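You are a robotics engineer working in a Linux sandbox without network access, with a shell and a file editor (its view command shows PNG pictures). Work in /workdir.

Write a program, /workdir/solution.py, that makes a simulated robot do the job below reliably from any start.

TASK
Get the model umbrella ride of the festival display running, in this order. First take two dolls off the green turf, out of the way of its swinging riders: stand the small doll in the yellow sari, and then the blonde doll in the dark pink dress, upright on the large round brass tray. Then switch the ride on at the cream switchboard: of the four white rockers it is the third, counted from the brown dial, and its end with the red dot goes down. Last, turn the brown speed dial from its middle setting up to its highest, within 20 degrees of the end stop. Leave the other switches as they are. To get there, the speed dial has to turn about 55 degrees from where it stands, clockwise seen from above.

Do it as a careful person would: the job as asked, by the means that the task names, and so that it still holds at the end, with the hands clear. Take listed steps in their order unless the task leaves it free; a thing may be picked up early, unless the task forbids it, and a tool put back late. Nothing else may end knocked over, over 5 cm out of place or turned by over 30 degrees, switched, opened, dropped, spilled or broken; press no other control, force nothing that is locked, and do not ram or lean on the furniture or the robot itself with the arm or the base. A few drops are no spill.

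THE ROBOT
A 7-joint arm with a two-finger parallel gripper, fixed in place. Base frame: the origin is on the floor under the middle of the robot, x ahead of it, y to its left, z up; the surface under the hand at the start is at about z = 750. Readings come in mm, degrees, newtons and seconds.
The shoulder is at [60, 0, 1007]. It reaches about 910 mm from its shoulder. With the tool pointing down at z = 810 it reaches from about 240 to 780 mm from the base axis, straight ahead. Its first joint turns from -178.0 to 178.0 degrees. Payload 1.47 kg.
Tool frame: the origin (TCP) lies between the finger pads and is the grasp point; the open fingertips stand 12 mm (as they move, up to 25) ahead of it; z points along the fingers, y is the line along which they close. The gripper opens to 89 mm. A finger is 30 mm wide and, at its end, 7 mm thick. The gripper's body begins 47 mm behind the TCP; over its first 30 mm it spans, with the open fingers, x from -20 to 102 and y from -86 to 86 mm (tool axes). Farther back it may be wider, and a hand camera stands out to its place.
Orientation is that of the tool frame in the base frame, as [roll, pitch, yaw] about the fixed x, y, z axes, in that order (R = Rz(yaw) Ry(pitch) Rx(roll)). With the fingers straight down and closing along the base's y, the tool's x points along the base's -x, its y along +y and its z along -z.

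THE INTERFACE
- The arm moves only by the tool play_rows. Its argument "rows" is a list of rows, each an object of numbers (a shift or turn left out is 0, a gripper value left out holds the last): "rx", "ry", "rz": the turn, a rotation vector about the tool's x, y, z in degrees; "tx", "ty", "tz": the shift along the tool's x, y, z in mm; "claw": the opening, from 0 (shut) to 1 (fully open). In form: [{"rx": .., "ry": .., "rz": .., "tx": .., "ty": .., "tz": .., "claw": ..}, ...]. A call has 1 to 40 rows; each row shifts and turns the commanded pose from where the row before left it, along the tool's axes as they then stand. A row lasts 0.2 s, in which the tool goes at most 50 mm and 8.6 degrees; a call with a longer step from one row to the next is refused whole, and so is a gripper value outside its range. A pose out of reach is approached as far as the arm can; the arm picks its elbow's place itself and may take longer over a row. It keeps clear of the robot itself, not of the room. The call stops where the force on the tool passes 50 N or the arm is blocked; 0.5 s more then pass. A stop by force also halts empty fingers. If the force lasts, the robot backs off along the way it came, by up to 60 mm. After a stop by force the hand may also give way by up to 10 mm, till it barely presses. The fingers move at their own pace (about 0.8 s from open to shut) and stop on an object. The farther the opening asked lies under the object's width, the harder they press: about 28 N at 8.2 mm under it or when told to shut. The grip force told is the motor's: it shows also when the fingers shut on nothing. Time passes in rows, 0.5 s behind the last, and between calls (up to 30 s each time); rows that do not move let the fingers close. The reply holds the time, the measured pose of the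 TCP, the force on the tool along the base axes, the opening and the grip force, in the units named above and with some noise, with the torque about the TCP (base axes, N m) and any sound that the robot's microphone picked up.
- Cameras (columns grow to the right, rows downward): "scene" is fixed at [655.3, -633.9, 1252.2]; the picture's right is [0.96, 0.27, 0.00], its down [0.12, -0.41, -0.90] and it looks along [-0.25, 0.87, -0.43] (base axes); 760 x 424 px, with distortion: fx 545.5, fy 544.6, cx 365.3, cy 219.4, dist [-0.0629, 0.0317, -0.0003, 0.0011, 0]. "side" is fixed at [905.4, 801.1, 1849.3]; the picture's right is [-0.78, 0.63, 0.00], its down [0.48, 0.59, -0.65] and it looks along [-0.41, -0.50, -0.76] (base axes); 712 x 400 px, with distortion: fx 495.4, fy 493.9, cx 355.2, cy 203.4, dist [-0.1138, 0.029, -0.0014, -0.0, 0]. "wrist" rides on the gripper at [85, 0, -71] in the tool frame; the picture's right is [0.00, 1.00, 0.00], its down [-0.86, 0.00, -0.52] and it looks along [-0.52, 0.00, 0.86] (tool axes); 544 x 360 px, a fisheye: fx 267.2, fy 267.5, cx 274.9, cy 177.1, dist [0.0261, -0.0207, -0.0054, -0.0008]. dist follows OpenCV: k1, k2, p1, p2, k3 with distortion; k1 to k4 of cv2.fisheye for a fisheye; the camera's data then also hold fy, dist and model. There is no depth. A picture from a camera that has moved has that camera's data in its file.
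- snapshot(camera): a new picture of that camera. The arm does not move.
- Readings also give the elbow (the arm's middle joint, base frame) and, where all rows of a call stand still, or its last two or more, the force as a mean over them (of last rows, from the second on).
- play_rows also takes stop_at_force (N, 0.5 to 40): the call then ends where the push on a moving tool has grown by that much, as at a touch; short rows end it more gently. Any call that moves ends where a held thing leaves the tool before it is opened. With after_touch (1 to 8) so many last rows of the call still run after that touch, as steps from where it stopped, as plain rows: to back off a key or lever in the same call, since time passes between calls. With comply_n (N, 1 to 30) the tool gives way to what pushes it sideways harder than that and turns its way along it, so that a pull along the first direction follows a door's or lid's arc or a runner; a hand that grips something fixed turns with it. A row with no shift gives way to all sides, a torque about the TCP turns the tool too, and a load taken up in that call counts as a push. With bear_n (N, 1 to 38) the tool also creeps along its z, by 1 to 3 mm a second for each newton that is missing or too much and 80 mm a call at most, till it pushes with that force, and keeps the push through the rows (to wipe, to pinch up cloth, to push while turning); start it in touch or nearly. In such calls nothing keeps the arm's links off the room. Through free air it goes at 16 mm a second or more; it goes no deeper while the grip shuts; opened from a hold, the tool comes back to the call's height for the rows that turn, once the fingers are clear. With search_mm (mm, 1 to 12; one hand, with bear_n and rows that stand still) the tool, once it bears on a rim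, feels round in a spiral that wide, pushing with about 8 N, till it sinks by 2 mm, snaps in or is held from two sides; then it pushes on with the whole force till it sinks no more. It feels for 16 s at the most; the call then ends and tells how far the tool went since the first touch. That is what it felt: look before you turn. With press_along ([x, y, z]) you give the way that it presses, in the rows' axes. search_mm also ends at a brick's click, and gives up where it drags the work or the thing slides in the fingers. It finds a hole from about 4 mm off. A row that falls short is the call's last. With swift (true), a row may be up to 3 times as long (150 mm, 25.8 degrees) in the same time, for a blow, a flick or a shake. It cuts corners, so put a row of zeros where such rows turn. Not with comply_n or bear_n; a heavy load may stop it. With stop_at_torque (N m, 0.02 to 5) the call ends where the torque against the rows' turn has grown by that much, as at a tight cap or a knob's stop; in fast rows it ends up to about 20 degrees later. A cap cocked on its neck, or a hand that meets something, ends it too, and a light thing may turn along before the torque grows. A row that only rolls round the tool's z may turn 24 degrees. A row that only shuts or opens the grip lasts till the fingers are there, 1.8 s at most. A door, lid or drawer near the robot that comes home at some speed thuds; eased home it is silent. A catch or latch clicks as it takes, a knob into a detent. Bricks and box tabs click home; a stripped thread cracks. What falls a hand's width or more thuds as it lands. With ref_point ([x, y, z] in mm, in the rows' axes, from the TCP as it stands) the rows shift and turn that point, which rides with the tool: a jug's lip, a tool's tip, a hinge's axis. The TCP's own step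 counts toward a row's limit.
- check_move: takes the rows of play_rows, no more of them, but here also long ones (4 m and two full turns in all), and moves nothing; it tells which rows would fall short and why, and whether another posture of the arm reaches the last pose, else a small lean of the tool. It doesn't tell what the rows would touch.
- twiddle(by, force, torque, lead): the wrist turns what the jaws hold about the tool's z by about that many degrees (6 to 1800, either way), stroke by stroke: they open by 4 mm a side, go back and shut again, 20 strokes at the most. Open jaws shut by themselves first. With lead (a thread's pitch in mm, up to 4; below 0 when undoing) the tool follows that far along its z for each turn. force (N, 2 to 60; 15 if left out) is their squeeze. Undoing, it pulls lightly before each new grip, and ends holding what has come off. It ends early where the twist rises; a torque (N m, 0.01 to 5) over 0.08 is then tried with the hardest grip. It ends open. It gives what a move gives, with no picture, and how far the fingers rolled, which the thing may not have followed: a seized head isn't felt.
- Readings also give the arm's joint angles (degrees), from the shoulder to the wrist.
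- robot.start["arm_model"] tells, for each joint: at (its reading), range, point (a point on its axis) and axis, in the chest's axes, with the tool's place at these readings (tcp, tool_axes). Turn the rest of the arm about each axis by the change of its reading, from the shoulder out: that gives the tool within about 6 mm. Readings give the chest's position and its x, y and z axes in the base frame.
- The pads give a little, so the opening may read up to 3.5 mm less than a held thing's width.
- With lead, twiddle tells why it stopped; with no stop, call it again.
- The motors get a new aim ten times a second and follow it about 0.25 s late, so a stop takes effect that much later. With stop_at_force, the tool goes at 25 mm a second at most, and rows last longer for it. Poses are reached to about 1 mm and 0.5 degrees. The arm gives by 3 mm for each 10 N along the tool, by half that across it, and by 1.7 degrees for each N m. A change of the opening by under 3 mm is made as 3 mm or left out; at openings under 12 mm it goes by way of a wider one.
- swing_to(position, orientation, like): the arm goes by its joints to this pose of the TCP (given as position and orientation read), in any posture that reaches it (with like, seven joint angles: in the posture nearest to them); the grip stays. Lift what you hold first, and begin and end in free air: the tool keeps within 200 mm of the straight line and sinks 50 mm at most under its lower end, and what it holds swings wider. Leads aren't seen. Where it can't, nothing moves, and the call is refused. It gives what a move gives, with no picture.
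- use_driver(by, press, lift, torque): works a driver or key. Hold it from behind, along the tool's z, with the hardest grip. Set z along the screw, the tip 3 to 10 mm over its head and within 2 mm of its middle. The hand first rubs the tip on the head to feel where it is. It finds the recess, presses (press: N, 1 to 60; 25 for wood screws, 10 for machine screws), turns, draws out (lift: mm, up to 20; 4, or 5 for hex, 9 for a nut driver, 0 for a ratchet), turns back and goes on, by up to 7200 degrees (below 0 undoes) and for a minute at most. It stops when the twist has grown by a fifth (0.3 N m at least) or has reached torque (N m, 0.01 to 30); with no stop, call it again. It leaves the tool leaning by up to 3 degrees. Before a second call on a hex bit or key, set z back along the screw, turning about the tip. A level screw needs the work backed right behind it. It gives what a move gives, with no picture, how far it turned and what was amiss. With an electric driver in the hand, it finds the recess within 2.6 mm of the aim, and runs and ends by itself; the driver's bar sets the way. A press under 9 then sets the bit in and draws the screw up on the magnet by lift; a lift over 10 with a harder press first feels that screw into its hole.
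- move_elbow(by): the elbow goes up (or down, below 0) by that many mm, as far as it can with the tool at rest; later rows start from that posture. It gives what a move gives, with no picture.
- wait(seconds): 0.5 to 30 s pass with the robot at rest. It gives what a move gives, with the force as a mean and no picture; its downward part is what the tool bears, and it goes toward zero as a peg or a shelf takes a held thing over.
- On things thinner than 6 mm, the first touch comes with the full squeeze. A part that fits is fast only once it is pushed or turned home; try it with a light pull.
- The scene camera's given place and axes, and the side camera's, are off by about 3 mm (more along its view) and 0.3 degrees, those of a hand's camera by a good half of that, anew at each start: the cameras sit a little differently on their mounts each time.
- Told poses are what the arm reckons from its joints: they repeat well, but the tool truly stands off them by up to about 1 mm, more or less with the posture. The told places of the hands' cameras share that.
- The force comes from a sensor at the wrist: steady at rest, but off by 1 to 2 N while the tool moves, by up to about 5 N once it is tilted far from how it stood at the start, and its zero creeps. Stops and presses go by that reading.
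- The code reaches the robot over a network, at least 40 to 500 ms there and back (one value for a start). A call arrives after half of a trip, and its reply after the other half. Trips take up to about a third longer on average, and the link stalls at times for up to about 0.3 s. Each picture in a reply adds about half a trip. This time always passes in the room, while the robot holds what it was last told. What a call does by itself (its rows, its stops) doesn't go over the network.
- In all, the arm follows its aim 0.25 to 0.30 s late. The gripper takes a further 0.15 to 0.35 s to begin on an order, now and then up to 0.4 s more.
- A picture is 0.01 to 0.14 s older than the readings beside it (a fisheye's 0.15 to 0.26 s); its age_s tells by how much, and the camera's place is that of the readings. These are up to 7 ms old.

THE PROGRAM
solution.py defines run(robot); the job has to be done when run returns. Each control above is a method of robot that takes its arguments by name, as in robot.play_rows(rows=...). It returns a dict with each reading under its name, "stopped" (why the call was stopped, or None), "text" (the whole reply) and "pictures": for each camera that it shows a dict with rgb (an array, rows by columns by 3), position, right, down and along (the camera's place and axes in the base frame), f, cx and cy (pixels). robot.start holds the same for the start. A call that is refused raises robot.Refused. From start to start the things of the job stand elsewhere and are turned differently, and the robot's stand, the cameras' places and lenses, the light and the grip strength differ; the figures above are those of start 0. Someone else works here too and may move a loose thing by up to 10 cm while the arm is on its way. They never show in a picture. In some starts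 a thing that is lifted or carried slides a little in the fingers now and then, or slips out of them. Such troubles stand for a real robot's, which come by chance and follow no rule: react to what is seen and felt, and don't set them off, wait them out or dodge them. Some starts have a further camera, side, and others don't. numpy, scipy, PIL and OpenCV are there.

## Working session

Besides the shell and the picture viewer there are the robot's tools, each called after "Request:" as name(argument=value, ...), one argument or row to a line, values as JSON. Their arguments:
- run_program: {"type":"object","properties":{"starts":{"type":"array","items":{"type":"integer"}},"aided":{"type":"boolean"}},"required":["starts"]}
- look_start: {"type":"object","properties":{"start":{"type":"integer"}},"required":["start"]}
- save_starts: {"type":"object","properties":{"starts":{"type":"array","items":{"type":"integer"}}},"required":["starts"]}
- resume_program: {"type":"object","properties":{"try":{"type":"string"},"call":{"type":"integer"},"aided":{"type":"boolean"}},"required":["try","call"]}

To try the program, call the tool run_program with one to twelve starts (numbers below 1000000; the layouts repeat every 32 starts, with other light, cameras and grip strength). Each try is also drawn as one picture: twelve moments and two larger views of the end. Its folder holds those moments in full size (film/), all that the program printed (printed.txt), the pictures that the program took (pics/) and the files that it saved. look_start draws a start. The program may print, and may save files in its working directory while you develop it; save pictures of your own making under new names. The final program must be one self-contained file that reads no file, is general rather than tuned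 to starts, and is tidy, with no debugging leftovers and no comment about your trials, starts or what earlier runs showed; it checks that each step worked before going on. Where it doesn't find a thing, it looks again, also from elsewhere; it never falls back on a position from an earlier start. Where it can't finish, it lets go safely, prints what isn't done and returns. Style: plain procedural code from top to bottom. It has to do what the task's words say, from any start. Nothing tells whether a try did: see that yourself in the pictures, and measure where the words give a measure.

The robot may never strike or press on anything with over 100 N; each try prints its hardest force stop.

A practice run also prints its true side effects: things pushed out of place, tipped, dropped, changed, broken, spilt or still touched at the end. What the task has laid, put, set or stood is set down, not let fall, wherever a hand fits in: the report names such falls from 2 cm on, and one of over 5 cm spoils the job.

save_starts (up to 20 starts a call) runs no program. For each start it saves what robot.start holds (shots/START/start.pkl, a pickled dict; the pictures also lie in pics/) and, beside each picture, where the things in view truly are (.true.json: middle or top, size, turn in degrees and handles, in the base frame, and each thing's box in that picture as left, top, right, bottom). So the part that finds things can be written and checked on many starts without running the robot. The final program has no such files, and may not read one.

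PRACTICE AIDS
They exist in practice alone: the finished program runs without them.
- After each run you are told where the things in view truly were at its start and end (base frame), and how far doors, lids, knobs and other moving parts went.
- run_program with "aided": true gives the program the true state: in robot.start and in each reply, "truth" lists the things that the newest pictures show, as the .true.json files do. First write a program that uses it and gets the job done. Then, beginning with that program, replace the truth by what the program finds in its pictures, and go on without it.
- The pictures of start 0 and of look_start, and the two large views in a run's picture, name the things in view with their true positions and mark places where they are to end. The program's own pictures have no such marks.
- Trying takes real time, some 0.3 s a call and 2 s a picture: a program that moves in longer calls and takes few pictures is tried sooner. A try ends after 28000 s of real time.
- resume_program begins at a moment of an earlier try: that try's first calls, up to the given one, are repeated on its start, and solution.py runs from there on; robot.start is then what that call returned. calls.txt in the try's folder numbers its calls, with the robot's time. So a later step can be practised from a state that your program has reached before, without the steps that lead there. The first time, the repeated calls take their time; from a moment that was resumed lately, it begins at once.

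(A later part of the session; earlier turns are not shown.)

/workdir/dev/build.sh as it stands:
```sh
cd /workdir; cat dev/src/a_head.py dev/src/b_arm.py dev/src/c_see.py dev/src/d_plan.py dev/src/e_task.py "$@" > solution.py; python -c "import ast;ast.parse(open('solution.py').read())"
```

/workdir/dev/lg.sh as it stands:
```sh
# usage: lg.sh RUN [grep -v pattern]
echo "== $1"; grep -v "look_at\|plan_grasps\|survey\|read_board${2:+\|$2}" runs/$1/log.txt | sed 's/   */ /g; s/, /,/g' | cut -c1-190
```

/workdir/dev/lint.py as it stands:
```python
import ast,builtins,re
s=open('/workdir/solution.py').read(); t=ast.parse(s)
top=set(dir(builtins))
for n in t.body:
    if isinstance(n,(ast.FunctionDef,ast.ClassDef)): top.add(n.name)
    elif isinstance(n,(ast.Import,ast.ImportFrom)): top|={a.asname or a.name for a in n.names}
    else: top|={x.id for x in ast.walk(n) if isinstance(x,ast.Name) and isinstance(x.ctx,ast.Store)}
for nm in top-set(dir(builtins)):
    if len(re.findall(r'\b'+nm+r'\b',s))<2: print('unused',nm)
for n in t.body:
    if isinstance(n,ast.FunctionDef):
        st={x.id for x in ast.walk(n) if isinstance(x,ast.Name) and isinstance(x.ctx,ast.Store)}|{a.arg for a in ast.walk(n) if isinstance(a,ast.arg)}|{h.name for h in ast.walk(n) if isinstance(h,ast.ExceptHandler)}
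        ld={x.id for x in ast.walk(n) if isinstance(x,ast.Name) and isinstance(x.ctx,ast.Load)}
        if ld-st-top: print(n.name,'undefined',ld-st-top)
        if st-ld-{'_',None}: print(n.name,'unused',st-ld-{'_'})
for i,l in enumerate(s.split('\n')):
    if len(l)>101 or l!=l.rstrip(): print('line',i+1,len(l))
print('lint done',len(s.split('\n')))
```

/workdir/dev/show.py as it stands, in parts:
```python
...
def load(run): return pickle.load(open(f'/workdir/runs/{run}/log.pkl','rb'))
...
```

```bash
cd /workdir/dev; python - <<'E'
import pickle,numpy as np
L=pickle.load(open('../runs/029_start659/log.pkl','rb'))
last=None
for p in L:
    t={x['name']:x for x in p['truth'] or []}
    tr=t.get('large brass tray')
    print(p['tag'],p['cam'],p['call'],np.round(p['place']).tolist(), tr and np.round(tr['centre']).tolist())
E
sh lg.sh 029_start659 2>/dev/null | head -5; cd ..; sed -n 1,200p runs/029_start659/log.txt | cut -c1-220 | sed -n 20,75p
```

```text
0 wrist 4 [364.0, -304.0, 1180.0] [352.0, -212.0, 760.0]
1 wrist 7 [476.0, -111.0, 1180.0] [352.0, -212.0, 760.0]
2 wrist 10 [475.0, 111.0, 1180.0] [352.0, -212.0, 760.0]
3 wrist 13 [364.0, 303.0, 1180.0] [352.0, -212.0, 760.0]
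4 wrist 16 [459.0, 475.0, 1199.0] [352.0, -212.0, 760.0]
5 wrist 19 [622.0, 261.0, 1199.0] [352.0, -212.0, 760.0]
6 wrist 22 [680.0, 1.0, 1199.0] [352.0, -212.0, 760.0]
7 wrist 25 [623.0, -261.0, 1199.0] [352.0, -212.0, 760.0]
8 wrist 30 [377.0, 226.0, 1055.0] [352.0, -212.0, 760.0]
9 wrist 37 [377.0, -250.0, 1056.0] [352.0, -212.0, 760.0]
10 wrist 44 [569.0, 224.0, 972.0] [352.0, -212.0, 760.0]
11 wrist 47 [601.0, 211.0, 943.0] [352.0, -212.0, 760.0]
12 wrist 71 [344.0, 242.0, 1045.0] [352.0, -212.0, 760.0]
13 wrist 75 [393.0, -48.0, 1044.0] [352.0, -212.0, 760.0]
14 wrist 79 [404.0, 34.0, 981.0] [352.0, -212.0, 760.0]
15 wrist 82 [385.0, 54.0, 947.0] [352.0, -212.0, 760.0]
16 wrist 106 [395.0, -132.0, 1044.0] [352.0, -212.0, 760.0]
17 wrist 113 [395.0, 174.0, 1045.0] [352.0, -212.0, 760.0]
18 wrist 120 [162.0, -22.0, 1123.0] [352.0, -212.0, 760.0]
19 wrist 127 [459.0, -125.0, 904.0] [352.0, -212.0, 760.0]
20 wrist 130 [448.0, -119.0, 864.0] [352.0, -212.0, 760.0]
21 wrist 148 [322.0, -237.0, 928.0] [356.0, -276.0, 760.0]
22 wrist 152 [325.0, -299.0, 929.0] [356.0, -276.0, 760.0]
23 wrist 162 [428.0, -122.0, 985.0] [356.0, -276.0, 760.0]
24 wrist 166 [466.0, -290.0, 1044.0] [356.0, -276.0, 760.0]
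25 wrist 170 [390.0, -229.0, 999.0] [356.0, -276.0, 760.0]
26 wrist 173 [375.0, -245.0, 960.0] [356.0, -276.0, 760.0]
27 wrist 190 [325.0, -313.0, 926.0] [356.0, -276.0, 760.0]
28 wrist 200 [439.0, -134.0, 985.0] [356.0, -276.0, 760.0]
29 wrist 204 [478.0, -302.0, 1045.0] [356.0, -276.0, 760.0]
30 wrist 208 [587.0, -453.0, 1054.0] [356.0, -276.0, 760.0]
31 wrist 215 [698.0, 172.0, 1139.0] [356.0, -276.0, 760.0]
32 wrist 219 [802.0, -84.0, 1000.0] [356.0, -276.0, 760.0]
33 wrist 222 [832.0, -82.0, 966.0] [356.0, -276.0, 760.0]
34 wrist 232 [887.0, -79.0, 900.0] [356.0, -276.0, 760.0]
35 wrist 244 [621.0, -60.0, 986.0] [356.0, -276.0, 760.0]
36 wrist 248 [717.0, -315.0, 986.0] [356.0, -276.0, 760.0]
37 wrist 252 [837.0, -202.0, 1024.0] [356.0, -276.0, 760.0]
38 wrist 256 [827.0, -74.0, 886.0] [356.0, -276.0, 760.0]
39 wrist 259 [856.0, -71.0, 851.0] [356.0, -276.0, 760.0]
40 wrist 282 [299.0, 393.0, 985.0] [356.0, -276.0, 760.0]
41 wrist 289 [472.0, 96.0, 1045.0] [356.0, -276.0, 760.0]
42 wrist 293 [503.0, 180.0, 912.0] [356.0, -276.0, 760.0]
43 wrist 296 [500.0, 187.0, 870.0] [356.0, -276.0, 760.0]
44 wrist 311 [396.0, -250.0, 937.0] [356.0, -276.0, 760.0]
45 wrist 315 [390.0, -247.0, 941.0] [356.0, -276.0, 760.0]
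46 wrist 325 [437.0, -38.0, 986.0] [356.0, -276.0, 760.0]
47 wrist 329 [536.0, -181.0, 1044.0] [356.0, -276.0, 760.0]
48 wrist 333 [577.0, -359.0, 953.0] [356.0, -276.0, 760.0]
49 wrist 350 [577.0, -79.0, 1060.0] [356.0, -276.0, 760.0]
50 wrist 352 [577.0, -79.0, 1060.0] [356.0, -276.0, 760.0]
51 wrist 359 [522.0, -467.0, 899.0] [356.0, -276.0, 760.0]
52 wrist 372 [544.0, -460.0, 912.0] [356.0, -276.0, 760.0]
== 029_start659
 137.9     plan_grasps -> grasp(z132 up0 az129 tilt40 S) [ye 352,100,750 y-111 t0]
 146.6     sighting -> pose([351, 100, 835] y-115 t0 q1.77 tot20169) [ye 352,100,750 y-111 t0]
 150.3     sighting -> pose([352, 99, 835] y-113 t0 q1.77 tot29376) [ye 352,100,750 y-111 t0]
 157.1   approach -> grasp(z132 up0 az129 tilt40 S) tcp[352, 96, 882] w88.8 g0.0 J[84, -42, -83, 141, -7, 67, -114] [ye 352,100,750 y-111 t0]
 163.2     ! call88 row 2: the held thing left the tool; the commanded  heard=None z=882.9 F=[1.3, -0.8, -0.7] w=46.3 [ye 353,101,749 y-105 t1][bl 889,-88,756 y-80 t0]
 174.2   close_on -> None tcp[352, 96, 884] w24.7 g23.0 J[84, -41, -83, 140, -7, 68, -114] [ye 354,102,749 y-90 t4]
 177.7 take -> True tcp[352, 96, 920] w24.7 g23.1 J[80, -42, -76, 138, -5, 73, -111] [ye 354,102,785 y-90 t5]
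 177.7   route n16 foot max 38 mean 38 refused 0
 180.7   ! call98 row 7: the held thing left the tool; the commanded  heard=None z=928.7 F=[1.3, -1.0, -0.8] w=12.5 [ye 392,-69,717 y45 t97][bl 889,-88,756 y-80 t0]
 180.7 carry -> False tcp[374, 20, 929] w12.5 g1.5 J[72, -44, -78, 134, -7, 77, -112] [ye 392,-69,717 y45 t97]
 191.3 set_down -> None tcp[400, -25, 990] w88.8 g0.1 J[74, -43, -79, 120, -6, 90, -113] [ye 393,-67,716 y45 t97]
 197.9 look_at -> view16
 207.7 look_at -> view17
 207.7 sighting -> pose([392, -66, 783] y44 t100 q1.71 tot14025) [ye 393,-67,716 y45 t97]
 221.5 look_at -> view18
 221.5 sighting -> pose([390, -66, 782] y44 t103 q1.74 tot18187) [ye 393,-67,716 y45 t97]
 221.5     plan_grasps -> grasp(z132 up9 az-35 tilt-20 S) [ye 393,-67,716 y45 t97]
 234.8     sighting -> pose([392, -68, 783] y44 t100 q1.80 tot33756) [ye 393,-67,716 y45 t97]
 239.6     sighting -> pose([394, -68, 785] y44 t97 q1.86 tot54804) [ye 393,-67,716 y45 t97]
 246.7   approach -> grasp(z132 up9 az-35 tilt-20 S) tcp[426, -103, 787] w88.8 g0.1 J[-18, 15, 0, 130, 7, 55, 12] [ye 393,-67,716 y45 t97]
 261.4   close_on -> None tcp[426, -103, 788] w29.5 g24.4 J[-18, 15, 0, 129, 7, 56, 12] [ye 382,-68,713 y46 t99]
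 265.0 take -> True tcp[425, -103, 825] w29.3 g24.1 J[-18, 10, -1, 128, 7, 61, 12] [ye 381,-68,750 y46 t98]
 265.0   route n18 foot max 118 mean 48 refused 0
 276.3 carry -> True tcp[322, -237, 928] w27.1 g23.8 J[-20, 22, -6, 105, -23, 106, 138] [ye 320,-220,773 y-115 t18]
 277.6 follow_tray -> True [ye 320,-220,773 y-115 t18]
 277.6   route n6 foot max 38 mean 38 refused 0
 281.7 carry -> True tcp[325, -299, 929] w27.1 g23.7 J[-25, 27, -6, 97, -27, 106, 132] [ye 322,-283,773 y-115 t18]
 289.0   ! call154 row 17: the force on the tool changed by as much as heard=None z=900.9 F=[1.4, -0.3, -1.7] w=27.1 [ye 322,-283,746 y-116 t18][bl 889,-88,756 y-80 t0]
 297.6 set_down -> None tcp[392, -297, 943] w88.3 g0.1 J[-22, 38, -6, 77, -25, 116, 130] [ye 345,-276,754 y-139 t0]
 303.1 look_at -> view23
 308.4 look_at -> view24
 308.4 sighting -> pose([346, -273, 839] y-130 t0 q1.51 tot12274) [ye 345,-276,754 y-139 t0]
 308.4     plan_grasps -> grasp(z132 up0 az226 tilt30 S) [ye 345,-276,754 y-139 t0]
 315.0     sighting -> pose([348, -274, 839] y-140 t0 q1.47 tot17880) [ye 345,-276,754 y-139 t0]
 319.0     sighting -> pose([347, -274, 839] y-133 t0 q1.42 tot24734) [ye 345,-276,754 y-139 t0]
 325.7   approach -> grasp(z132 up0 az226 tilt30 S) tcp[345, -277, 886] w88.3 g0.1 J[-23, -2, -7, 135, -34, 60, 125] [ye 345,-276,754 y-139 t0]
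 341.0   close_on -> None tcp[345, -277, 886] w31.2 g24.0 J[-23, -2, -7, 135, -34, 60, 125] [ye 347,-278,754 y-139 t1]
 344.6 take -> True tcp[345, -277, 924] w31.2 g23.3 J[-23, -5, -6, 133, -33, 65, 122] [ye 347,-278,793 y-139 t1]
 344.6   route n4 foot max 38 mean 38 refused 0
 347.2 carry -> True tcp[325, -313, 926] w31.2 g22.9 J[-26, -5, -10, 132, -35, 63, 118] [ye 327,-315,795 y-139 t1]
 363.5 set_down -> None tcp[352, -285, 957] w88.8 g0.1 J[-22, -6, -7, 128, -32, 70, 119] [ye 323,-310,754 y-146 t0]
 368.0 look_at -> view28
 373.3 look_at -> view29
 373.3 sighting -> pose([326, -308, 839] y-142 t0 q1.43 tot11032) [ye 323,-310,754 y-146 t0]
 381.4 look_at -> view30
 394.7 look_at -> view31
 394.7     plan_grasps -> grasp(z145 up0 az5 tilt40 S) [bl 889,-88,756 y-80 t0]
 400.7     sighting -> pose([887, -86, 841] y-79 t0 q1.92 tot11625) [bl 889,-88,756 y-80 t0]
 404.2     sighting -> pose([887, -86, 841] y-79 t0 q1.92 tot26754) [bl 889,-88,756 y-80 t0]
 410.9   approach -> grasp(z145 up0 az5 tilt40 S) tcp[888, -78, 900] w88.8 g0.0 J[-22, 61, 29, 57, -26, 28, -2] [bl 889,-88,756 y-80 t0]
 415.7     ! call228 row 2: the held thing left the tool; the commanded  heard=None z=900.0 F=[0.0, -0.1, 0.7] w=64.1 [ye 323,-310,754 y-146 t0][bl 890,-87,756 y-62 t1]
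 419.0   close_on -> None tcp[887, -79, 900] w58.3 g27.2 J[-22, 61, 29, 58, -26, 28, -2] [bl 893,-86,756 y-59 t1]
 420.3   sight_head -> head c[-2.5, -1.3, 3.8] lean[-1.7, -3.4] sight[-0.803, -0.003, 0.597] view34 [bl 893,-86,756 y-59 t1]
 424.9 take -> True tcp[887, -78, 938] w58.3 g26.5 J[-22, 58, 30, 56, -25, 32, -2] [bl 889,-85,791 y-58 t2]
 424.9   route n20 foot max 98 mean 59 refused 0
 428.6   ! call236 row 7: the held thing left the tool; the commanded  heard=None z=955.0 F=[-0.8, 0.5, 3.3] w=0.0 [ye 323,-310,754 y-146 t0][bl 843,-126,751 y-66 t13]
```

```bash
cd /workdir; sed -n 126,150p runs/029_start659/calls.txt | cut -c1-200; ls runs/029_start659 runs/029_start659/film; cat runs/029_start659/printed.txt
```

```text
126 234.8 s wait
127 235.2 s snapshot
128 238.2 s play_rows
129 239.6 s wait
130 239.9 s snapshot
131 242.6 s play_rows
132 245.6 s play_rows
133 246.7 s play_rows
134 248.3 s play_rows
135 250.0 s play_rows
136 251.7 s play_rows
137 253.3 s play_rows
138 255.3 s play_rows
139 257.0 s play_rows
140 259.2 s play_rows
141 261.4 s play_rows
142 263.7 s play_rows
143 265.0 s wait
144 266.2 s check_move
145 275.1 s play_rows
146 276.3 s play_rows
147 277.6 s wait
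148 278.0 s snapshot
149 278.8 s check_move
150 281.7 s play_rows
runs/029_start659:
calls.txt
ctx.pkl
film
film.png
log.pkl
log.txt
pics
printed.txt
solution.py

runs/029_start659/film:
00_0s.png
01_23s.png
02_58s.png
03_96s.png
04_130s.png
05_165s.png
06_210s.png
07_261s.png
08_328s.png
09_458s.png
10_566s.png
11_693s.png
The job is done.
```

```bash
cd /workdir; cp solution.py dev/sol_spy_backup.py; cat > solution.py <<'E'
def run(robot):
    r = robot.snapshot(camera="scene")
    for t in r["truth"]:
        if "tray" in t["name"]: print(r["position"], t["centre"])
E
```

```text
(no output)
```

Request:
resume_program(
  try="029_start659",
  call=131,
  aided=true,
)

```text
start 659: the program crashed; ended at 243 s after 1 calls; force stops 0; side effects: doll sari tipped; picture: runs/030_start659/film.png
truly, at the start (base frame, mm): yellow sari doll middle [662.0, 184.0, 841.0], turned -20.0 degrees; large brass tray middle [352.0, -212.0, 760.0], turned 105.0 degrees; blonde doll middle [889.0, -88.0, 842.0], turned -80.0 degrees; umbrella switch middle [574.0, -332.0, 802.0], turned to -0.0 degrees (shut 0.0, open 24.0); speed dial middle [575.0, -493.0, 813.0], turned to 60.0 degrees (shut 0.0, open 120.0); small potted plant middle [573.0, -29.0, 825.0], turned -90.0 degrees; canopy tassel middle [767.0, 67.0, 1005.0], turned to 0.0 degrees (shut -60.0, open 60.0)
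truly, at the end (base frame, mm): yellow sari doll middle [393.0, -67.0, 780.0], turned 45.0 degrees; large brass tray middle [356.0, -276.0, 760.0], turned 105.0 degrees; blonde doll middle [889.0, -88.0, 842.0], turned -80.0 degrees; umbrella switch middle [574.0, -332.0, 802.0], turned to -0.0 degrees (shut 0.0, open 24.0); speed dial middle [575.0, -493.0, 813.0], turned to 60.0 degrees (shut 0.0, open 120.0); small potted plant middle [573.0, -29.0, 825.0], turned -90.0 degrees; swing switch middle [574.0, -285.0, 802.0], turned to -0.0 degrees (shut 0.0, open 24.0); carousel switch middle [574.0, -379.0, 802.0], turned to -0.0 degrees (shut 0.0, open 24.0); lights switch middle [575.0, -426.0, 802.0], turned to 24.0 degrees (shut 0.0, open 24.0); rose-frocked doll rider middle [756.0, 78.0, 868.0], turned to -0.0 degrees (shut -70.0, open 70.0); canopy tassel middle [767.0, 67.0, 1005.0], turned to 0.0 degrees (shut -60.0, open 60.0); blue-frocked doll rider middle [756.0, 159.0, 868.0], turned to -0.0 degrees (shut -70.0, open 70.0); floral-frocked doll rider middle [833.0, 53.0, 868.0], turned to -0.0 degrees (shut -70.0, open 70.0); blonde doll's right arm middle [866.0, -59.0, 851.0], turned to 62.0 degrees (shut 0.0, open 130.0); blonde doll's left arm middle [890.0, -110.0, 841.0], turned to 6.0 degrees (shut 0.0, open 130.0)
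truly, parts that move: umbrella switch turns from 0 (shut) to 24 (open) degrees: -0 at the start, -0 to -0 on the way, -0 at the end; speed dial turns from 0 (shut) to 120 (open) degrees: 60 at the start, 60 to 60 on the way, 60 at the end; canopy tassel turns from -60 (shut) to 60 (open) degrees: 0 at the start, 0 to 0 on the way, 0 at the end; swing switch turns from 0 (shut) to 24 (open) degrees: -0 at the start, -0 to -0 on the way, -0 at the end; carousel switch turns from 0 (shut) to 24 (open) degrees: -0 at the start, -0 to -0 on the way, -0 at the end; lights switch turns from 0 (shut) to 24 (open) degrees: 24 at the start, 24 to 24 on the way, 24 at the end; umbrella ride canopy turns from 0 (shut) to 360 (open) degrees: -0 at the start, -0 to -0 on the way, -0 at the end; rose-frocked doll rider turns from -70 (shut) to 70 (open) degrees: -0 at the start, -0 to -0 on the way, -0 at the end
Traceback (most recent call last):
  File "solution.py", line 4, in run
    if "tray" in t["name"]: print(r["position"], t["centre"])
                                  ~^^^^^^^^^^^^
KeyError: 'position'
```

```bash
cd /workdir; sh dev/build.sh; python dev/lint.py; wc -l solution.py; sed -n 1,330p dev/src/e_task.py
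```

```text
lint done 1642
1641 solution.py


# ---------------------------------------------------------------- looking

def look(ctx):
    rest(ctx)
    return make_view(ctx, ctx.robot.snapshot(camera="wrist")["pictures"]["wrist"])


def look_at(ctx, target, distance, elevation, earlier=()):
    """Go where the target is well seen, and take a view."""
    if travel(ctx, viewpoints(ctx, target, distance, elevation, earlier)) is None:
        withdraw(ctx)
        swing(ctx, *high_pose(ctx, bearing(target - ctx.shoulder) + 12.0 * len(earlier)))
    return look(ctx)


def sweep(ctx, stations):
    """Views of the whole table from high up."""
    views = []
    for station in stations:
        swing(ctx, *high_pose(ctx, *station))
        views.append(look(ctx))
    return views


def others_than(ctx, doll):
    return [other for other in ctx.dolls if other is not doll]


def middle_of(pose):
    return pose.place + pose.turn @ HUB


def is_upright(pose):
    return pose.turn[2, 2] > np.cos(np.radians(30.0))


def sighting(ctx, doll, views, middle, radius, kinds=None):
    """The doll's pose within the radius of a middle, or None; standing or lying, if not told."""
    others = doll_balls(others_than(ctx, doll))
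    views = [SimpleNamespace(**{**vars(view), "valid": view.valid & ~covered(view, others)})
             for view in views]
    spots = spots_near(ctx, middle, radius)
    if len(spots) == 0:
        return None
    pose = locate(ctx, views, doll.balls, spots, standing_turns() if kinds is None else kinds)
    if kinds is None:
        fallen = locate(ctx, views, doll.balls, spots, lying_turns())
        same = np.linalg.norm(middle_of(fallen) - middle_of(pose)) < 130.0
        better = fallen.total > 1.05 * pose.total if same else fallen.fitness > pose.fitness
        if better and not is_upright(fallen):
            pose = fallen
    return pose if pose.fitness > (0.9 if ctx.turf[cell_of(middle_of(pose))] else 0.33) else None


def survey(ctx):
    """Find everything that the job needs and map what stands in the way."""
    move(ctx, [(np.array([*ctx.place[:2], TRAVEL_Z]), ctx.axes)])
    views = []
    for stations in SWEEPS:
        views += sweep(ctx, stations)
        balance_white(ctx, views)
        ctx.turf = map_turf(views)
        ctx.tray = find_tray(views)
        ctx.dial = find_dial(ctx, views, np.arange(200.0, 1000.0, 3.0),
                             np.arange(-850.0, 950.0, 3.0))
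        if ctx.tray is None or ctx.dial is None:
            missing = "the tray" if ctx.tray is None else "the dial"
            continue
        ctx.ride = find_ride(ctx, views)
        missing = "the ride" if ctx.ride is None else None
        for doll in ctx.dolls:
            doll.pose = sighting(ctx, doll, views, ctx.shoulder, REACH, standing_turns())
            missing = missing if doll.pose else doll.name
        if not missing:
            break
    else:
        raise Trouble(f"{missing} is not to be found")
    ctx.row = find_row(views, ctx.dial)
    board = board_points(ctx.dial, ctx.row, np.arange(-15.0, 221.0, 39.0),
                         np.array([-25.0, 25.0]), BOARD_Z - 20.0)
    known = np.vstack([doll_balls(ctx.dolls), np.insert(board.reshape(-1, 3), 3, 40.0, axis=1)])
    ctx.solids = map_solids(ctx, views, known)
    map_room(ctx, RIDE_RADIUS)


def look_across(ctx, doll):
    """Look from low down between the doll and the tray, to see how high things there really are."""
    target = np.array([*(middle_of(doll.pose) + ctx.tray)[:2] / 2, TURF_Z + 130.0])
    for _ in range(2):
        ctx.low_views.append(look_at(ctx, target, 400.0, 32.0, ctx.low_views))
        carve(ctx, ctx.solids, ctx.low_views[-1])
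        map_room(ctx, RIDE_RADIUS)


def follow_tray(ctx, views):
    """If the views show that the tray has been moved, note that, for the dolls on it too."""
    tray = find_tray(views, ctx.tray)
    if tray is ctx.tray:
        return False
    for doll in ctx.dolls:
        if doll.pose and over_tray(ctx, doll.pose.place):
            doll.pose.place = doll.pose.place + tray - ctx.tray
    ctx.tray = tray
    return True


def find_again(ctx, doll):
    """Look for a doll where it was last known, from several sides, then all over the table."""
    middle, views = middle_of(doll.pose), []
    for radius in (None, 130.0, 200.0, 200.0):
        views.append(look_at(ctx, np.array([*middle[:2], TURF_Z + 70.0]), 350.0, 50.0, views))
        if radius:
            follow_tray(ctx, views)
            pose = sighting(ctx, doll, views, middle, radius)
            if pose and np.linalg.norm((middle_of(pose) - middle)[:2]) < 60.0:
                doll.pose, doll.views = pose, views
                return
            if pose:
                doll.pose, middle = pose, middle_of(pose)
    for stations in SWEEPS:
        withdraw(ctx)
        views = sweep(ctx, stations)
        pose = sighting(ctx, doll, views, ctx.shoulder, REACH)
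        if pose:
            doll.pose, doll.views = pose, views
            return
    raise Trouble(f"{doll.name} is not to be found")


# ---------------------------------------------------------------- taking a doll

def righting(turn):
    """The least rotation that stands a doll upright."""
    return aligning(turn[:, 2], UP)


def plan_grasps(ctx, doll):
    """Ways to take the doll, the best first: by its usual hold if it can be stood up from there."""
    pose, standing = doll.pose, is_upright(doll.pose)
    turns, tilts, lower = combinations(range(-180, 180, 10), range(30 if standing else -30, 71, 10),
                                       [0] if standing else [0, 1])
    holds = np.where(lower[:, None], doll.waist, doll.hold)
    points = pose.place + holds @ pose.turn.T
    azimuths = bearing((points - ctx.shoulder).T) + turns
    axes = np.array([tool_axes(*pair) for pair in zip(azimuths, tilts)])
    fingers = hand_balls(doll.widths[0])
    fingers = fingers[fingers[:, 2] > -20.0]
    sunk = ground_height(ctx, points) + 3.0 + hanging(fingers, axes) - points[:, 2]
    places = points + np.maximum(sunk, 0.0)[:, None] * UP
    rise = (righting(pose.turn) @ axes)[:, 2]
    slant, skew = np.degrees(np.arctan2(rise[:, 0], -rise[:, 2])), np.abs(rise[:, 1])
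    stands = (lower == 0) & (slant > 25.0) & (slant < 86.0) & (skew < 0.3)
    cost = rank_poses(ctx, others_than(ctx, doll), places, axes, FULL_OPENING, back=STAND_OFF)
    cost += (turns / 60.0) ** 2 + (skew / 0.2) ** 2 + np.maximum(sunk, 0.0) / 4.0
    cost += np.where(stands, ((slant - 33.0) / 22.0) ** 2, 30.0 - 5.0 * lower)
    awkward = (axes[:, :, 1] @ pose.turn @ doll.awkward) ** 2 * (1 - lower)
    cost += awkward + (awkward / 2.6) ** 8
    if not standing:
        own = hand_clearance(ctx, [doll], places, axes, FULL_OPENING)
        cost += np.where((skew > 0.75) | (sunk > 22.0), np.inf, 2.0 * np.maximum(3.0 - own, 0.0))
    return [SimpleNamespace(hold=holds[k], lift=places[k] - points[k], axes=axes[k],
                            stands=stands[k]) for k in cheapest(cost, 6)]


def grasp_pose(doll, grasp, back):
    """The tool's pose for a grasp, or this far back from it."""
    point = doll.pose.place + doll.pose.turn @ grasp.hold
    return point + grasp.lift - back * grasp.axes[:, 2], grasp.axes


def approach(ctx, doll):
    """Bring the open fingers round the doll, looking on the way; the grasp, or None if it moved."""
    grasps, views = plan_grasps(ctx, doll), list(doll.views)
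    chosen = travel(ctx, [grasp_pose(doll, grasp, STAND_OFF + 50.0) for grasp in grasps])
    if chosen is None:
        raise Trouble(f"there is no way to take {doll.name}")
    for back in (STAND_OFF + 20.0, STAND_OFF - 10.0):
        views.append(look(ctx))
        pose = sighting(ctx, doll, views, middle_of(doll.pose), 45.0, doll.pose.turn[None])
        if pose is None or np.linalg.norm(middle_of(pose) - middle_of(doll.pose)) > 15.0:
            return None
        doll.pose = pose
        go(ctx, [grasp_pose(doll, grasps[chosen], back - 15.0)], step=15.0)
    for _ in range(2):
        if move(ctx, [grasp_pose(doll, grasps[chosen], 0.0)], step=5.0, stop_at_force=6.0):
            back_off(ctx)
            return None
    return grasps[chosen]


def close_on(ctx, opening):
    """Close the fingers bit by bit from this opening till they bear, then tell them to shut."""
    while opening > 0.0:
        grip(ctx, opening)
        if ctx.squeeze > 12.0:
            break
        opening -= 5.0 if ctx.squeeze > 0.6 else 7.0
    grip(ctx, 0.0)


def holding(ctx):
    return ctx.opening > 8.0 and ctx.squeeze > 1.5


def take(ctx, doll):
    """Grasp the doll and lift it a little; whether it hangs in the fingers."""
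    grasp = approach(ctx, doll)
    if grasp is None:
        return False
    ctx.held = SimpleNamespace(doll=doll, stands=grasp.stands, crown=CROWN, sight=None, opening=None,
                               place=(doll.pose.place - ctx.place) @ ctx.axes,
                               turn=ctx.axes.T @ doll.pose.turn)
    close_on(ctx, doll.widths[1] if grasp.stands else FULL_OPENING - 10.0)
    if not holding(ctx) or (grasp.stands and ctx.opening < doll.widths[0]):
        let_go(ctx)
        return False
    if is_upright(doll.pose) and not doll.soft:
        head = sight_head(ctx, look(ctx))
        if head:
            ctx.held.crown, ctx.held.sight = head.axis @ ctx.held.turn, head.sight
            ctx.held.place = head.centre - ctx.held.turn @ doll.hold
            ctx.held.opening = ctx.opening
    if grasp.stands and doll.soft and not is_upright(doll.pose):
        tip_held(ctx, (doll.pose.turn[:, 2] + np.tan(np.radians(SAG)) * UP) @ ctx.axes)
    stopped = move(ctx, [(ctx.place + CARRY_LIFT * UP, ctx.axes)], step=6.0)
    rest(ctx)
    return holding(ctx) and not stopped


def tip_held(ctx, axis):
    """Note that the held doll has turned about its hold, and now hangs along this tool vector."""
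    held = ctx.held
    hold = held.place + held.turn @ held.doll.hold
    held.turn = aligning(held.turn[:, 2], axis) @ held.turn
    held.place = hold - held.turn @ held.doll.hold


def sight_head(ctx, view):
    """The held head's centre, its axis and the camera's ray to its crown (tool frame), or None.

    Once the head has been seen in the fingers, its place across them is known, as long
    as their opening stays the same.
    """
    held = ctx.held
    centre = held.place + held.turn @ held.doll.hold
    ray = find_crown(view, ctx.place + ctx.axes @ centre)
    if ray is None:
        return None
    ray, leans = ray @ ctx.axes, np.arange(-15.0, 15.1, 1.0)
    turns = Rotation.from_rotvec(combinations(leans, leans, [0]).T, degrees=True)
    axes = turns.apply(CROWN) @ held.turn.T
    centres = ctx.camera + np.linspace(72.0, 123.0, 34)[:, None, None] * ray - axes
    play = 6.0 if held.sight is None else max(0.6, 0.6 * abs(ctx.opening - held.opening))
    fits = np.abs(centres[..., 1] - centre[1]) < play
    if not fits.any():
        return None
    centres, axes = centres[fits], axes[np.nonzero(fits)[1]]
    best = find_head(view, ctx.place + centres @ ctx.axes.T, ctx.axes @ held.turn * HEAD_RADII)
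    return SimpleNamespace(centre=centres[best], axis=axes[best], sight=ray)


def follow_slide(ctx, view):
    """If the view shows that the blonde doll has slid in the fingers, note how she hangs now."""
    held = ctx.held
    head = None if held.doll.soft else sight_head(ctx, view)
    if head is None or (held.sight is not None and np.linalg.norm(head.sight - held.sight) < 0.014):
        return False
    held.turn = aligning(held.turn @ held.crown, head.axis) @ held.turn
    held.place = head.centre - held.turn @ held.doll.hold
    held.sight, held.opening = head.sight, ctx.opening
    return True


# ---------------------------------------------------------------- carrying a doll

def held_balls(ctx):
    return placed_balls(ctx.held.doll.balls, ctx.held.place, ctx.held.turn)


def drop_poses(ctx, spots, axes, step):
    """Poses of the tool, turned all round from these axes, that rest the held doll on the spots."""
    turns, index = combinations(range(-180, 180, step), range(len(spots)))
    spots, axes = spots[index.astype(int)], np.array([about(UP, turn) @ axes for turn in turns])
    places = spots - axes @ middle_of(ctx.held)
    places[:, 2] = ground_height(ctx, spots) + hanging(held_balls(ctx), axes)
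    return places, axes


def carry(ctx, places, axes, costs):
    """Carry the held doll, low, to above the best of these poses; whether it is still held."""
    doll, load = ctx.held.doll, held_balls(ctx)
    others = others_than(ctx, doll)
    costs = costs + rank_poses(ctx, others, places, axes, FULL_OPENING, load, back=STAND_OFF)
    order = [k for k in leaders(axes[:, :, 1], -costs, 24, 0.1) if np.isfinite(costs[k])]
    route = None
    while order and route is None:
        routes, extras = [], []
        for k in order[:6]:
            for way in crossings((ctx.place, ctx.axes), (places[k] + CARRY_LIFT * UP, axes[k])):
                way, cost = low_route(ctx, others, way, load)
                routes.append(way)
                extras.append(cost + costs[k])
        route = best_route(ctx, routes, rank_routes(ctx, others, routes, load) + extras)
        order = order[6:]
    if route is None:
        raise Trouble(f"there is no clear way to carry {doll.name}")
    return not move(ctx, route, step=15.0, turn=5.0) and holding(ctx)


def tray_slots(ctx, doll):
    """Places on the tray for the doll that leave room for the other one."""
    other = middle_of(others_than(ctx, doll)[0].pose)
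    side, radii = bearing(ctx.tray - other), (48.0, 55.0, 62.0)
    if not over_tray(ctx, other):
        side, radii = bearing(ctx.tray - ctx.shoulder) + 90.0, (48.0,)
        side += 180.0 * (heading(side) @ (other - ctx.tray) > 0)
    return np.array([ctx.tray + radius * heading(side + turn)
                     for radius in radii for turn in (-20.0, 0.0, 20.0)])


def bring_to_tray(ctx):
    """Hold the doll upright over the tray, allowing for a slide and for a tray that has moved."""
    for _ in range(4):
        upright = righting(ctx.axes @ ctx.held.turn) @ ctx.axes
        places, axes = drop_poses(ctx, tray_slots(ctx, ctx.held.doll), upright, 15)
        if not carry(ctx, places, axes, off_middle(ctx, places + axes @ ctx.held.place) / 7.0):
            return
        view = look(ctx)
```

```bash
cd /workdir; sed -n 330,760p dev/src/e_task.py
```

```text
        view = look(ctx)
        if not holding(ctx) or not any([follow_tray(ctx, [view]), follow_slide(ctx, view)]):
            return


def bring_nearer(ctx):
    """Hold a lying doll over a free place, turned so that it can be stood up from there."""
    spots = level_points(np.arange(400.0, 701.0, 50.0), np.arange(-600.0, 701.0, 50.0), TURF_Z)
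    spots = spots[~over_tray(ctx, spots, 110.0) & ((spots - ctx.dial) @ heading(ctx.row) > 0.0)]
    places, axes = drop_poses(ctx, spots, ctx.axes, 30)
    holds = places + axes @ (ctx.held.place + ctx.held.turn @ ctx.held.doll.hold) + 20.0 * UP
    grasps = np.array([tool_axes(bearing(way), -25.0) for way in axes @ ctx.held.turn[:, 2]])
    others = others_than(ctx, ctx.held.doll)
    costs = rank_poses(ctx, others, holds, grasps, FULL_OPENING, back=STAND_OFF)
    carry(ctx, places, axes, costs + np.linalg.norm(places - ctx.place, axis=1) / 150.0)


def back_off(ctx):
    """Draw the open fingers back, or up."""
    for way in (-STAND_OFF * ctx.axes[:, 2], STAND_OFF * UP):
        if can_move(ctx, [(ctx.place + way, ctx.axes)]):
            move(ctx, [(ctx.place + way, ctx.axes)], step=15.0)
            return


def let_go(ctx):
    """Open the fingers slowly and draw them back."""
    claws = np.linspace(ctx.opening / FULL_OPENING, 1.0, 14).clip(0.0, 1.0).tolist()
    for rows in ([{"claw": claw} for claw in claws] + [{}], [{"claw": 1.0}, {}]):
        note(ctx, ctx.robot.play_rows(rows=rows))
    ctx.held = None
    back_off(ctx)


def set_down(ctx):
    """Lower the doll, if it is still held, till it rests on something, and let go."""
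    held = ctx.held
    place = ctx.place + ctx.axes @ held.place
    height = ctx.place[2] - hanging(held_balls(ctx), ctx.axes[None])[0] - ground_height(ctx, place)
    held.doll.pose = SimpleNamespace(place=place - height * UP, turn=ctx.axes @ held.turn)
    if holding(ctx):
        rest(ctx)
        depth = height if held.doll.soft else height + 8.0
        move(ctx, [(ctx.place - depth * UP, ctx.axes)], step=2.0, stop_at_force=2.5)
    let_go(ctx)


def stands_on_tray(ctx, doll):
    return is_upright(doll.pose) and off_middle(ctx, doll.pose.place) < 77.0


def shift_doll(ctx, doll):
    """One go at getting the doll to stand on the tray, and a look at what has come of it."""
    if take(ctx, doll):
        if ctx.held.stands:
            bring_to_tray(ctx)
        else:
            bring_nearer(ctx)
    if ctx.held:
        set_down(ctx)
    find_again(ctx, doll)


def stand_sari(ctx):
    """Stand the doll in the sari on the tray, to one side so that the other fits beside her."""
    sari = ctx.dolls[0]
    look_across(ctx, sari)
    for _ in range(8):
        shift_doll(ctx, sari)
        if stands_on_tray(ctx, sari) and off_middle(ctx, sari.pose.place) > 25.0:
            return
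    raise Trouble(f"{sari.name} would not stand on the tray")


def stand_blonde(ctx):
    """Stand the blonde doll beside the other, which has to be standing there first."""
    sari, blonde = ctx.dolls
    look_across(ctx, blonde)
    for _ in range(8):
        if not stands_on_tray(ctx, sari):
            stand_sari(ctx)
        shift_doll(ctx, blonde)
        if over_tray(ctx, middle_of(blonde.pose), 120.0):
            pose = sighting(ctx, sari, blonde.views, middle_of(sari.pose), 100.0)
            if pose and np.linalg.norm(pose.place - sari.pose.place) < 20.0:
                sari.pose = pose
            else:
                find_again(ctx, sari)
        if stands_on_tray(ctx, sari) and stands_on_tray(ctx, blonde):
            return
    raise Trouble(f"{blonde.name} would not stand on the tray")


# ---------------------------------------------------------------- switch and dial

def read_board(ctx):
    """Look closely at the board: the dial's place is renewed and the rockers' marks returned."""
    views = []
    for _ in range(5):
        views.append(look_at(ctx, ctx.dial + 100.0 * heading(ctx.row), 230.0, 78.0, views))
        dial = close_dial(ctx, views[-1])
        marks = None if dial is None else find_marks(views[-1], dial, ctx.row)
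        if marks is not None:
            ctx.dial = dial
            return marks
    raise Trouble("the rockers' red marks are not to be seen")


def close_dial(ctx, view):
    """The dial's place in a close view, or None."""
    span = np.arange(-60.0, 60.0, 0.7)
    return find_dial(ctx, [view], ctx.dial[0] + span, ctx.dial[1] + span)


def ride_turns(ctx):
    """Whether the riders change their places between pictures, seen from one side or another."""
    middle, views = ctx.ride + 125.0 * UP, []
    for _ in range(2):
        views.append(look_at(ctx, middle, 430.0, 42.0, views))
        riders = covered(views[-1], [(*middle, 95.0)]) & views[-1].valid
        for _ in range(2):
            changed = np.abs(look(ctx).colour[..., 2] - views[-1].colour[..., 2]) > 0.3
            if (changed & riders).sum() > 0.05 * riders.sum():
                return True
    return False


def press_rocker(ctx, point):
    """Push down on the point with an edge of the shut fingers, till it clicks."""
    azimuths, tilts = combinations([ctx.row - 90.0, ctx.row + 90.0], [15, 22, 30])
    axes = np.array([tool_axes(*pair) for pair in zip(azimuths, tilts)])
    places = point - axes @ [-15.0, 0.0, fingertip(0.0)]
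    cost = rank_poses(ctx, ctx.dolls, places + 30.0 * UP, axes, 0.0) + tilts / 10.0
    poses = [(places[k], axes[k]) for k in cheapest(cost, 4)]
    chosen = travel(ctx, [(place + 70.0 * UP, axes) for place, axes in poses])
    if chosen is None:
        raise Trouble("the rocker is out of reach")
    place, axes = poses[chosen]
    grip(ctx, 0.0)
    go(ctx, [(place + 12.0 * UP, axes)], step=15.0)
    rest(ctx)
    unloaded = ctx.force[2]
    move(ctx, [(place - 8.0 * UP, axes)], step=1.5, stop_at_force=2.0)
    for _ in range(30):
        stopped = move(ctx, [(ctx.place - 1.5 * UP, ctx.axes)], step=0.5)
        if stopped or "click" in str(ctx.reply.get("heard")) or ctx.force[2] - unloaded > 42.0:
            break
    move(ctx, [(place + 70.0 * UP, axes)], step=15.0)
    grip(ctx, FULL_OPENING)


def switch_on(ctx):
    """Press the red end of the third rocker from the dial, till the ride is seen to turn."""
    map_room(ctx, SWING_RADIUS)
    for _ in range(3):
        mark = read_board(ctx)[2]
        red_end = heading(ctx.row + 90.0)
        red_end *= np.sign((mark - ctx.dial) @ red_end)
        press_rocker(ctx, mark - 2.0 * red_end)
        if ride_turns(ctx):
            return
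    raise Trouble("the ride does not start")


def read_dial(ctx):
    """Look closely at the dial: its place is renewed and its pointer's azimuth returned."""
    views = []
    for _ in range(4):
        views.append(look_at(ctx, ctx.dial, 185.0, 84.0, views))
        dial = close_dial(ctx, views[-1])
        pointer = None if dial is None else read_pointer(views[-1], dial)
        if pointer is not None:
            ctx.dial = dial
            return pointer
    raise Trouble("the dial's pointer is not to be seen")


def twist_dial(ctx, angle):
    """Pinch the dial and turn it clockwise by the angle."""
    opening = 2.0 * DIAL_RADIUS + 24.0
    turns, tilts = combinations(range(-45, 46, 15), [8, 15, 22])
    outward = bearing(ctx.dial - ctx.shoulder)
    cost = (turns / 45.0) ** 2 + tilts / 10.0
    for share in (-0.5, 0.5):
        axes = np.array([tool_axes(outward + a + share * angle, t) for a, t in zip(turns, tilts)])
        places = ctx.dial + 2.0 * UP - 10.0 * axes[:, :, 2]
        cost = cost + rank_poses(ctx, ctx.dolls, places + 30.0 * UP, axes, opening)
    poses = [(places[k], axes[k]) for k in cheapest(cost, 4)]
    grip(ctx, opening)
    chosen = travel(ctx, [(place - 60.0 * axes[:, 2], axes) for place, axes in poses])
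    if chosen is None:
        raise Trouble("the dial is out of reach")
    place, axes = poses[chosen]
    if not move(ctx, [(place, axes)], step=5.0, stop_at_force=6.0):
        grip(ctx, 0.0)
        if abs(ctx.opening - 2.0 * DIAL_RADIUS) < 6.0:
            arm, axes = ctx.place - ctx.dial, ctx.axes
            spins = [about(UP, -a) for a in np.linspace(0.0, angle, 18)[1:]]
            move(ctx, [(ctx.dial + spin @ arm, spin @ axes) for spin in spins], stop_at_torque=1.0)
        grip(ctx, opening)
    go(ctx, [(ctx.place - 60.0 * ctx.axes[:, 2], ctx.axes)], step=15.0)
    grip(ctx, FULL_OPENING)


def turn_up(ctx):
    """Turn the dial clockwise till its pointer is seen to stand near the end stop."""
    pointer = read_dial(ctx)
    if ctx.middle_setting is None:
        ctx.middle_setting = pointer
    for _ in range(4):
        twist_dial(ctx, DIAL_TURN - wrap(ctx.middle_setting - pointer))
        pointer = read_dial(ctx)
        if wrap(ctx.middle_setting - pointer) > DIAL_TURN - 8.0:
            return
    raise Trouble("the dial does not turn far enough")


# ---------------------------------------------------------------- the job

def make_safe(ctx):
    """Put down or let go of whatever is in the fingers, and take the hand up."""
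    try:
        if ctx.held:
            set_down(ctx)
        grip(ctx, FULL_OPENING)
        if ctx.room is not None:
            withdraw(ctx)
    except (Trouble, ctx.robot.Refused) as trouble:
        print(f"The hand could not be taken clear: {trouble}.")


def make_dolls():
    """The two dolls in the order of the job.

    Each is stood up by its hold, or else shifted by its waist. Its hold lies between the two
    widths, and the fingers had better not close along the awkward direction.
    """
    sari = SimpleNamespace(
        name="the doll in the yellow sari", balls=SARI_BALLS, pose=None, views=[], soft=True,
        hold=np.array([3.0, 1.0, 132.0]), waist=np.array([4.0, -2.0, 88.0]),
        widths=(14.0, 60.0), awkward=1.3 * heading(142.0))
    blonde = SimpleNamespace(
        name="the blonde doll", balls=BLONDE_BALLS, pose=None, views=[], soft=False,
        hold=np.array([-8.0, 2.0, 145.0]), waist=np.array([-1.0, -1.0, 52.0]),
        widths=(50.0, 78.0), awkward=1.8 * heading(17.0))
    return [sari, blonde]


def run(robot):
    """Do the steps in their order; a step that fails is begun again, a few times in all."""
    ctx = connect(robot)
    ctx.dolls = make_dolls()
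    steps = [(survey, "finding the things"),
             (stand_sari, "standing the doll in the yellow sari on the tray"),
             (stand_blonde, "standing the blonde doll on the tray"),
             (switch_on, "switching the ride on"),
             (turn_up, "turning the dial up"),
             (withdraw, "taking the hand clear")]
    setbacks = 0
    while steps and setbacks < 4:
        step, name = steps[0]
        try:
            step(ctx)
            steps.pop(0)
        except (Trouble, robot.Refused) as trouble:
            print(f"While {name}: {trouble}.")
            setbacks += 1
            make_safe(ctx)
    if steps:
        print("Not done: " + "; ".join(name for _, name in steps) + ".")
    else:
        print("The job is done.")
```

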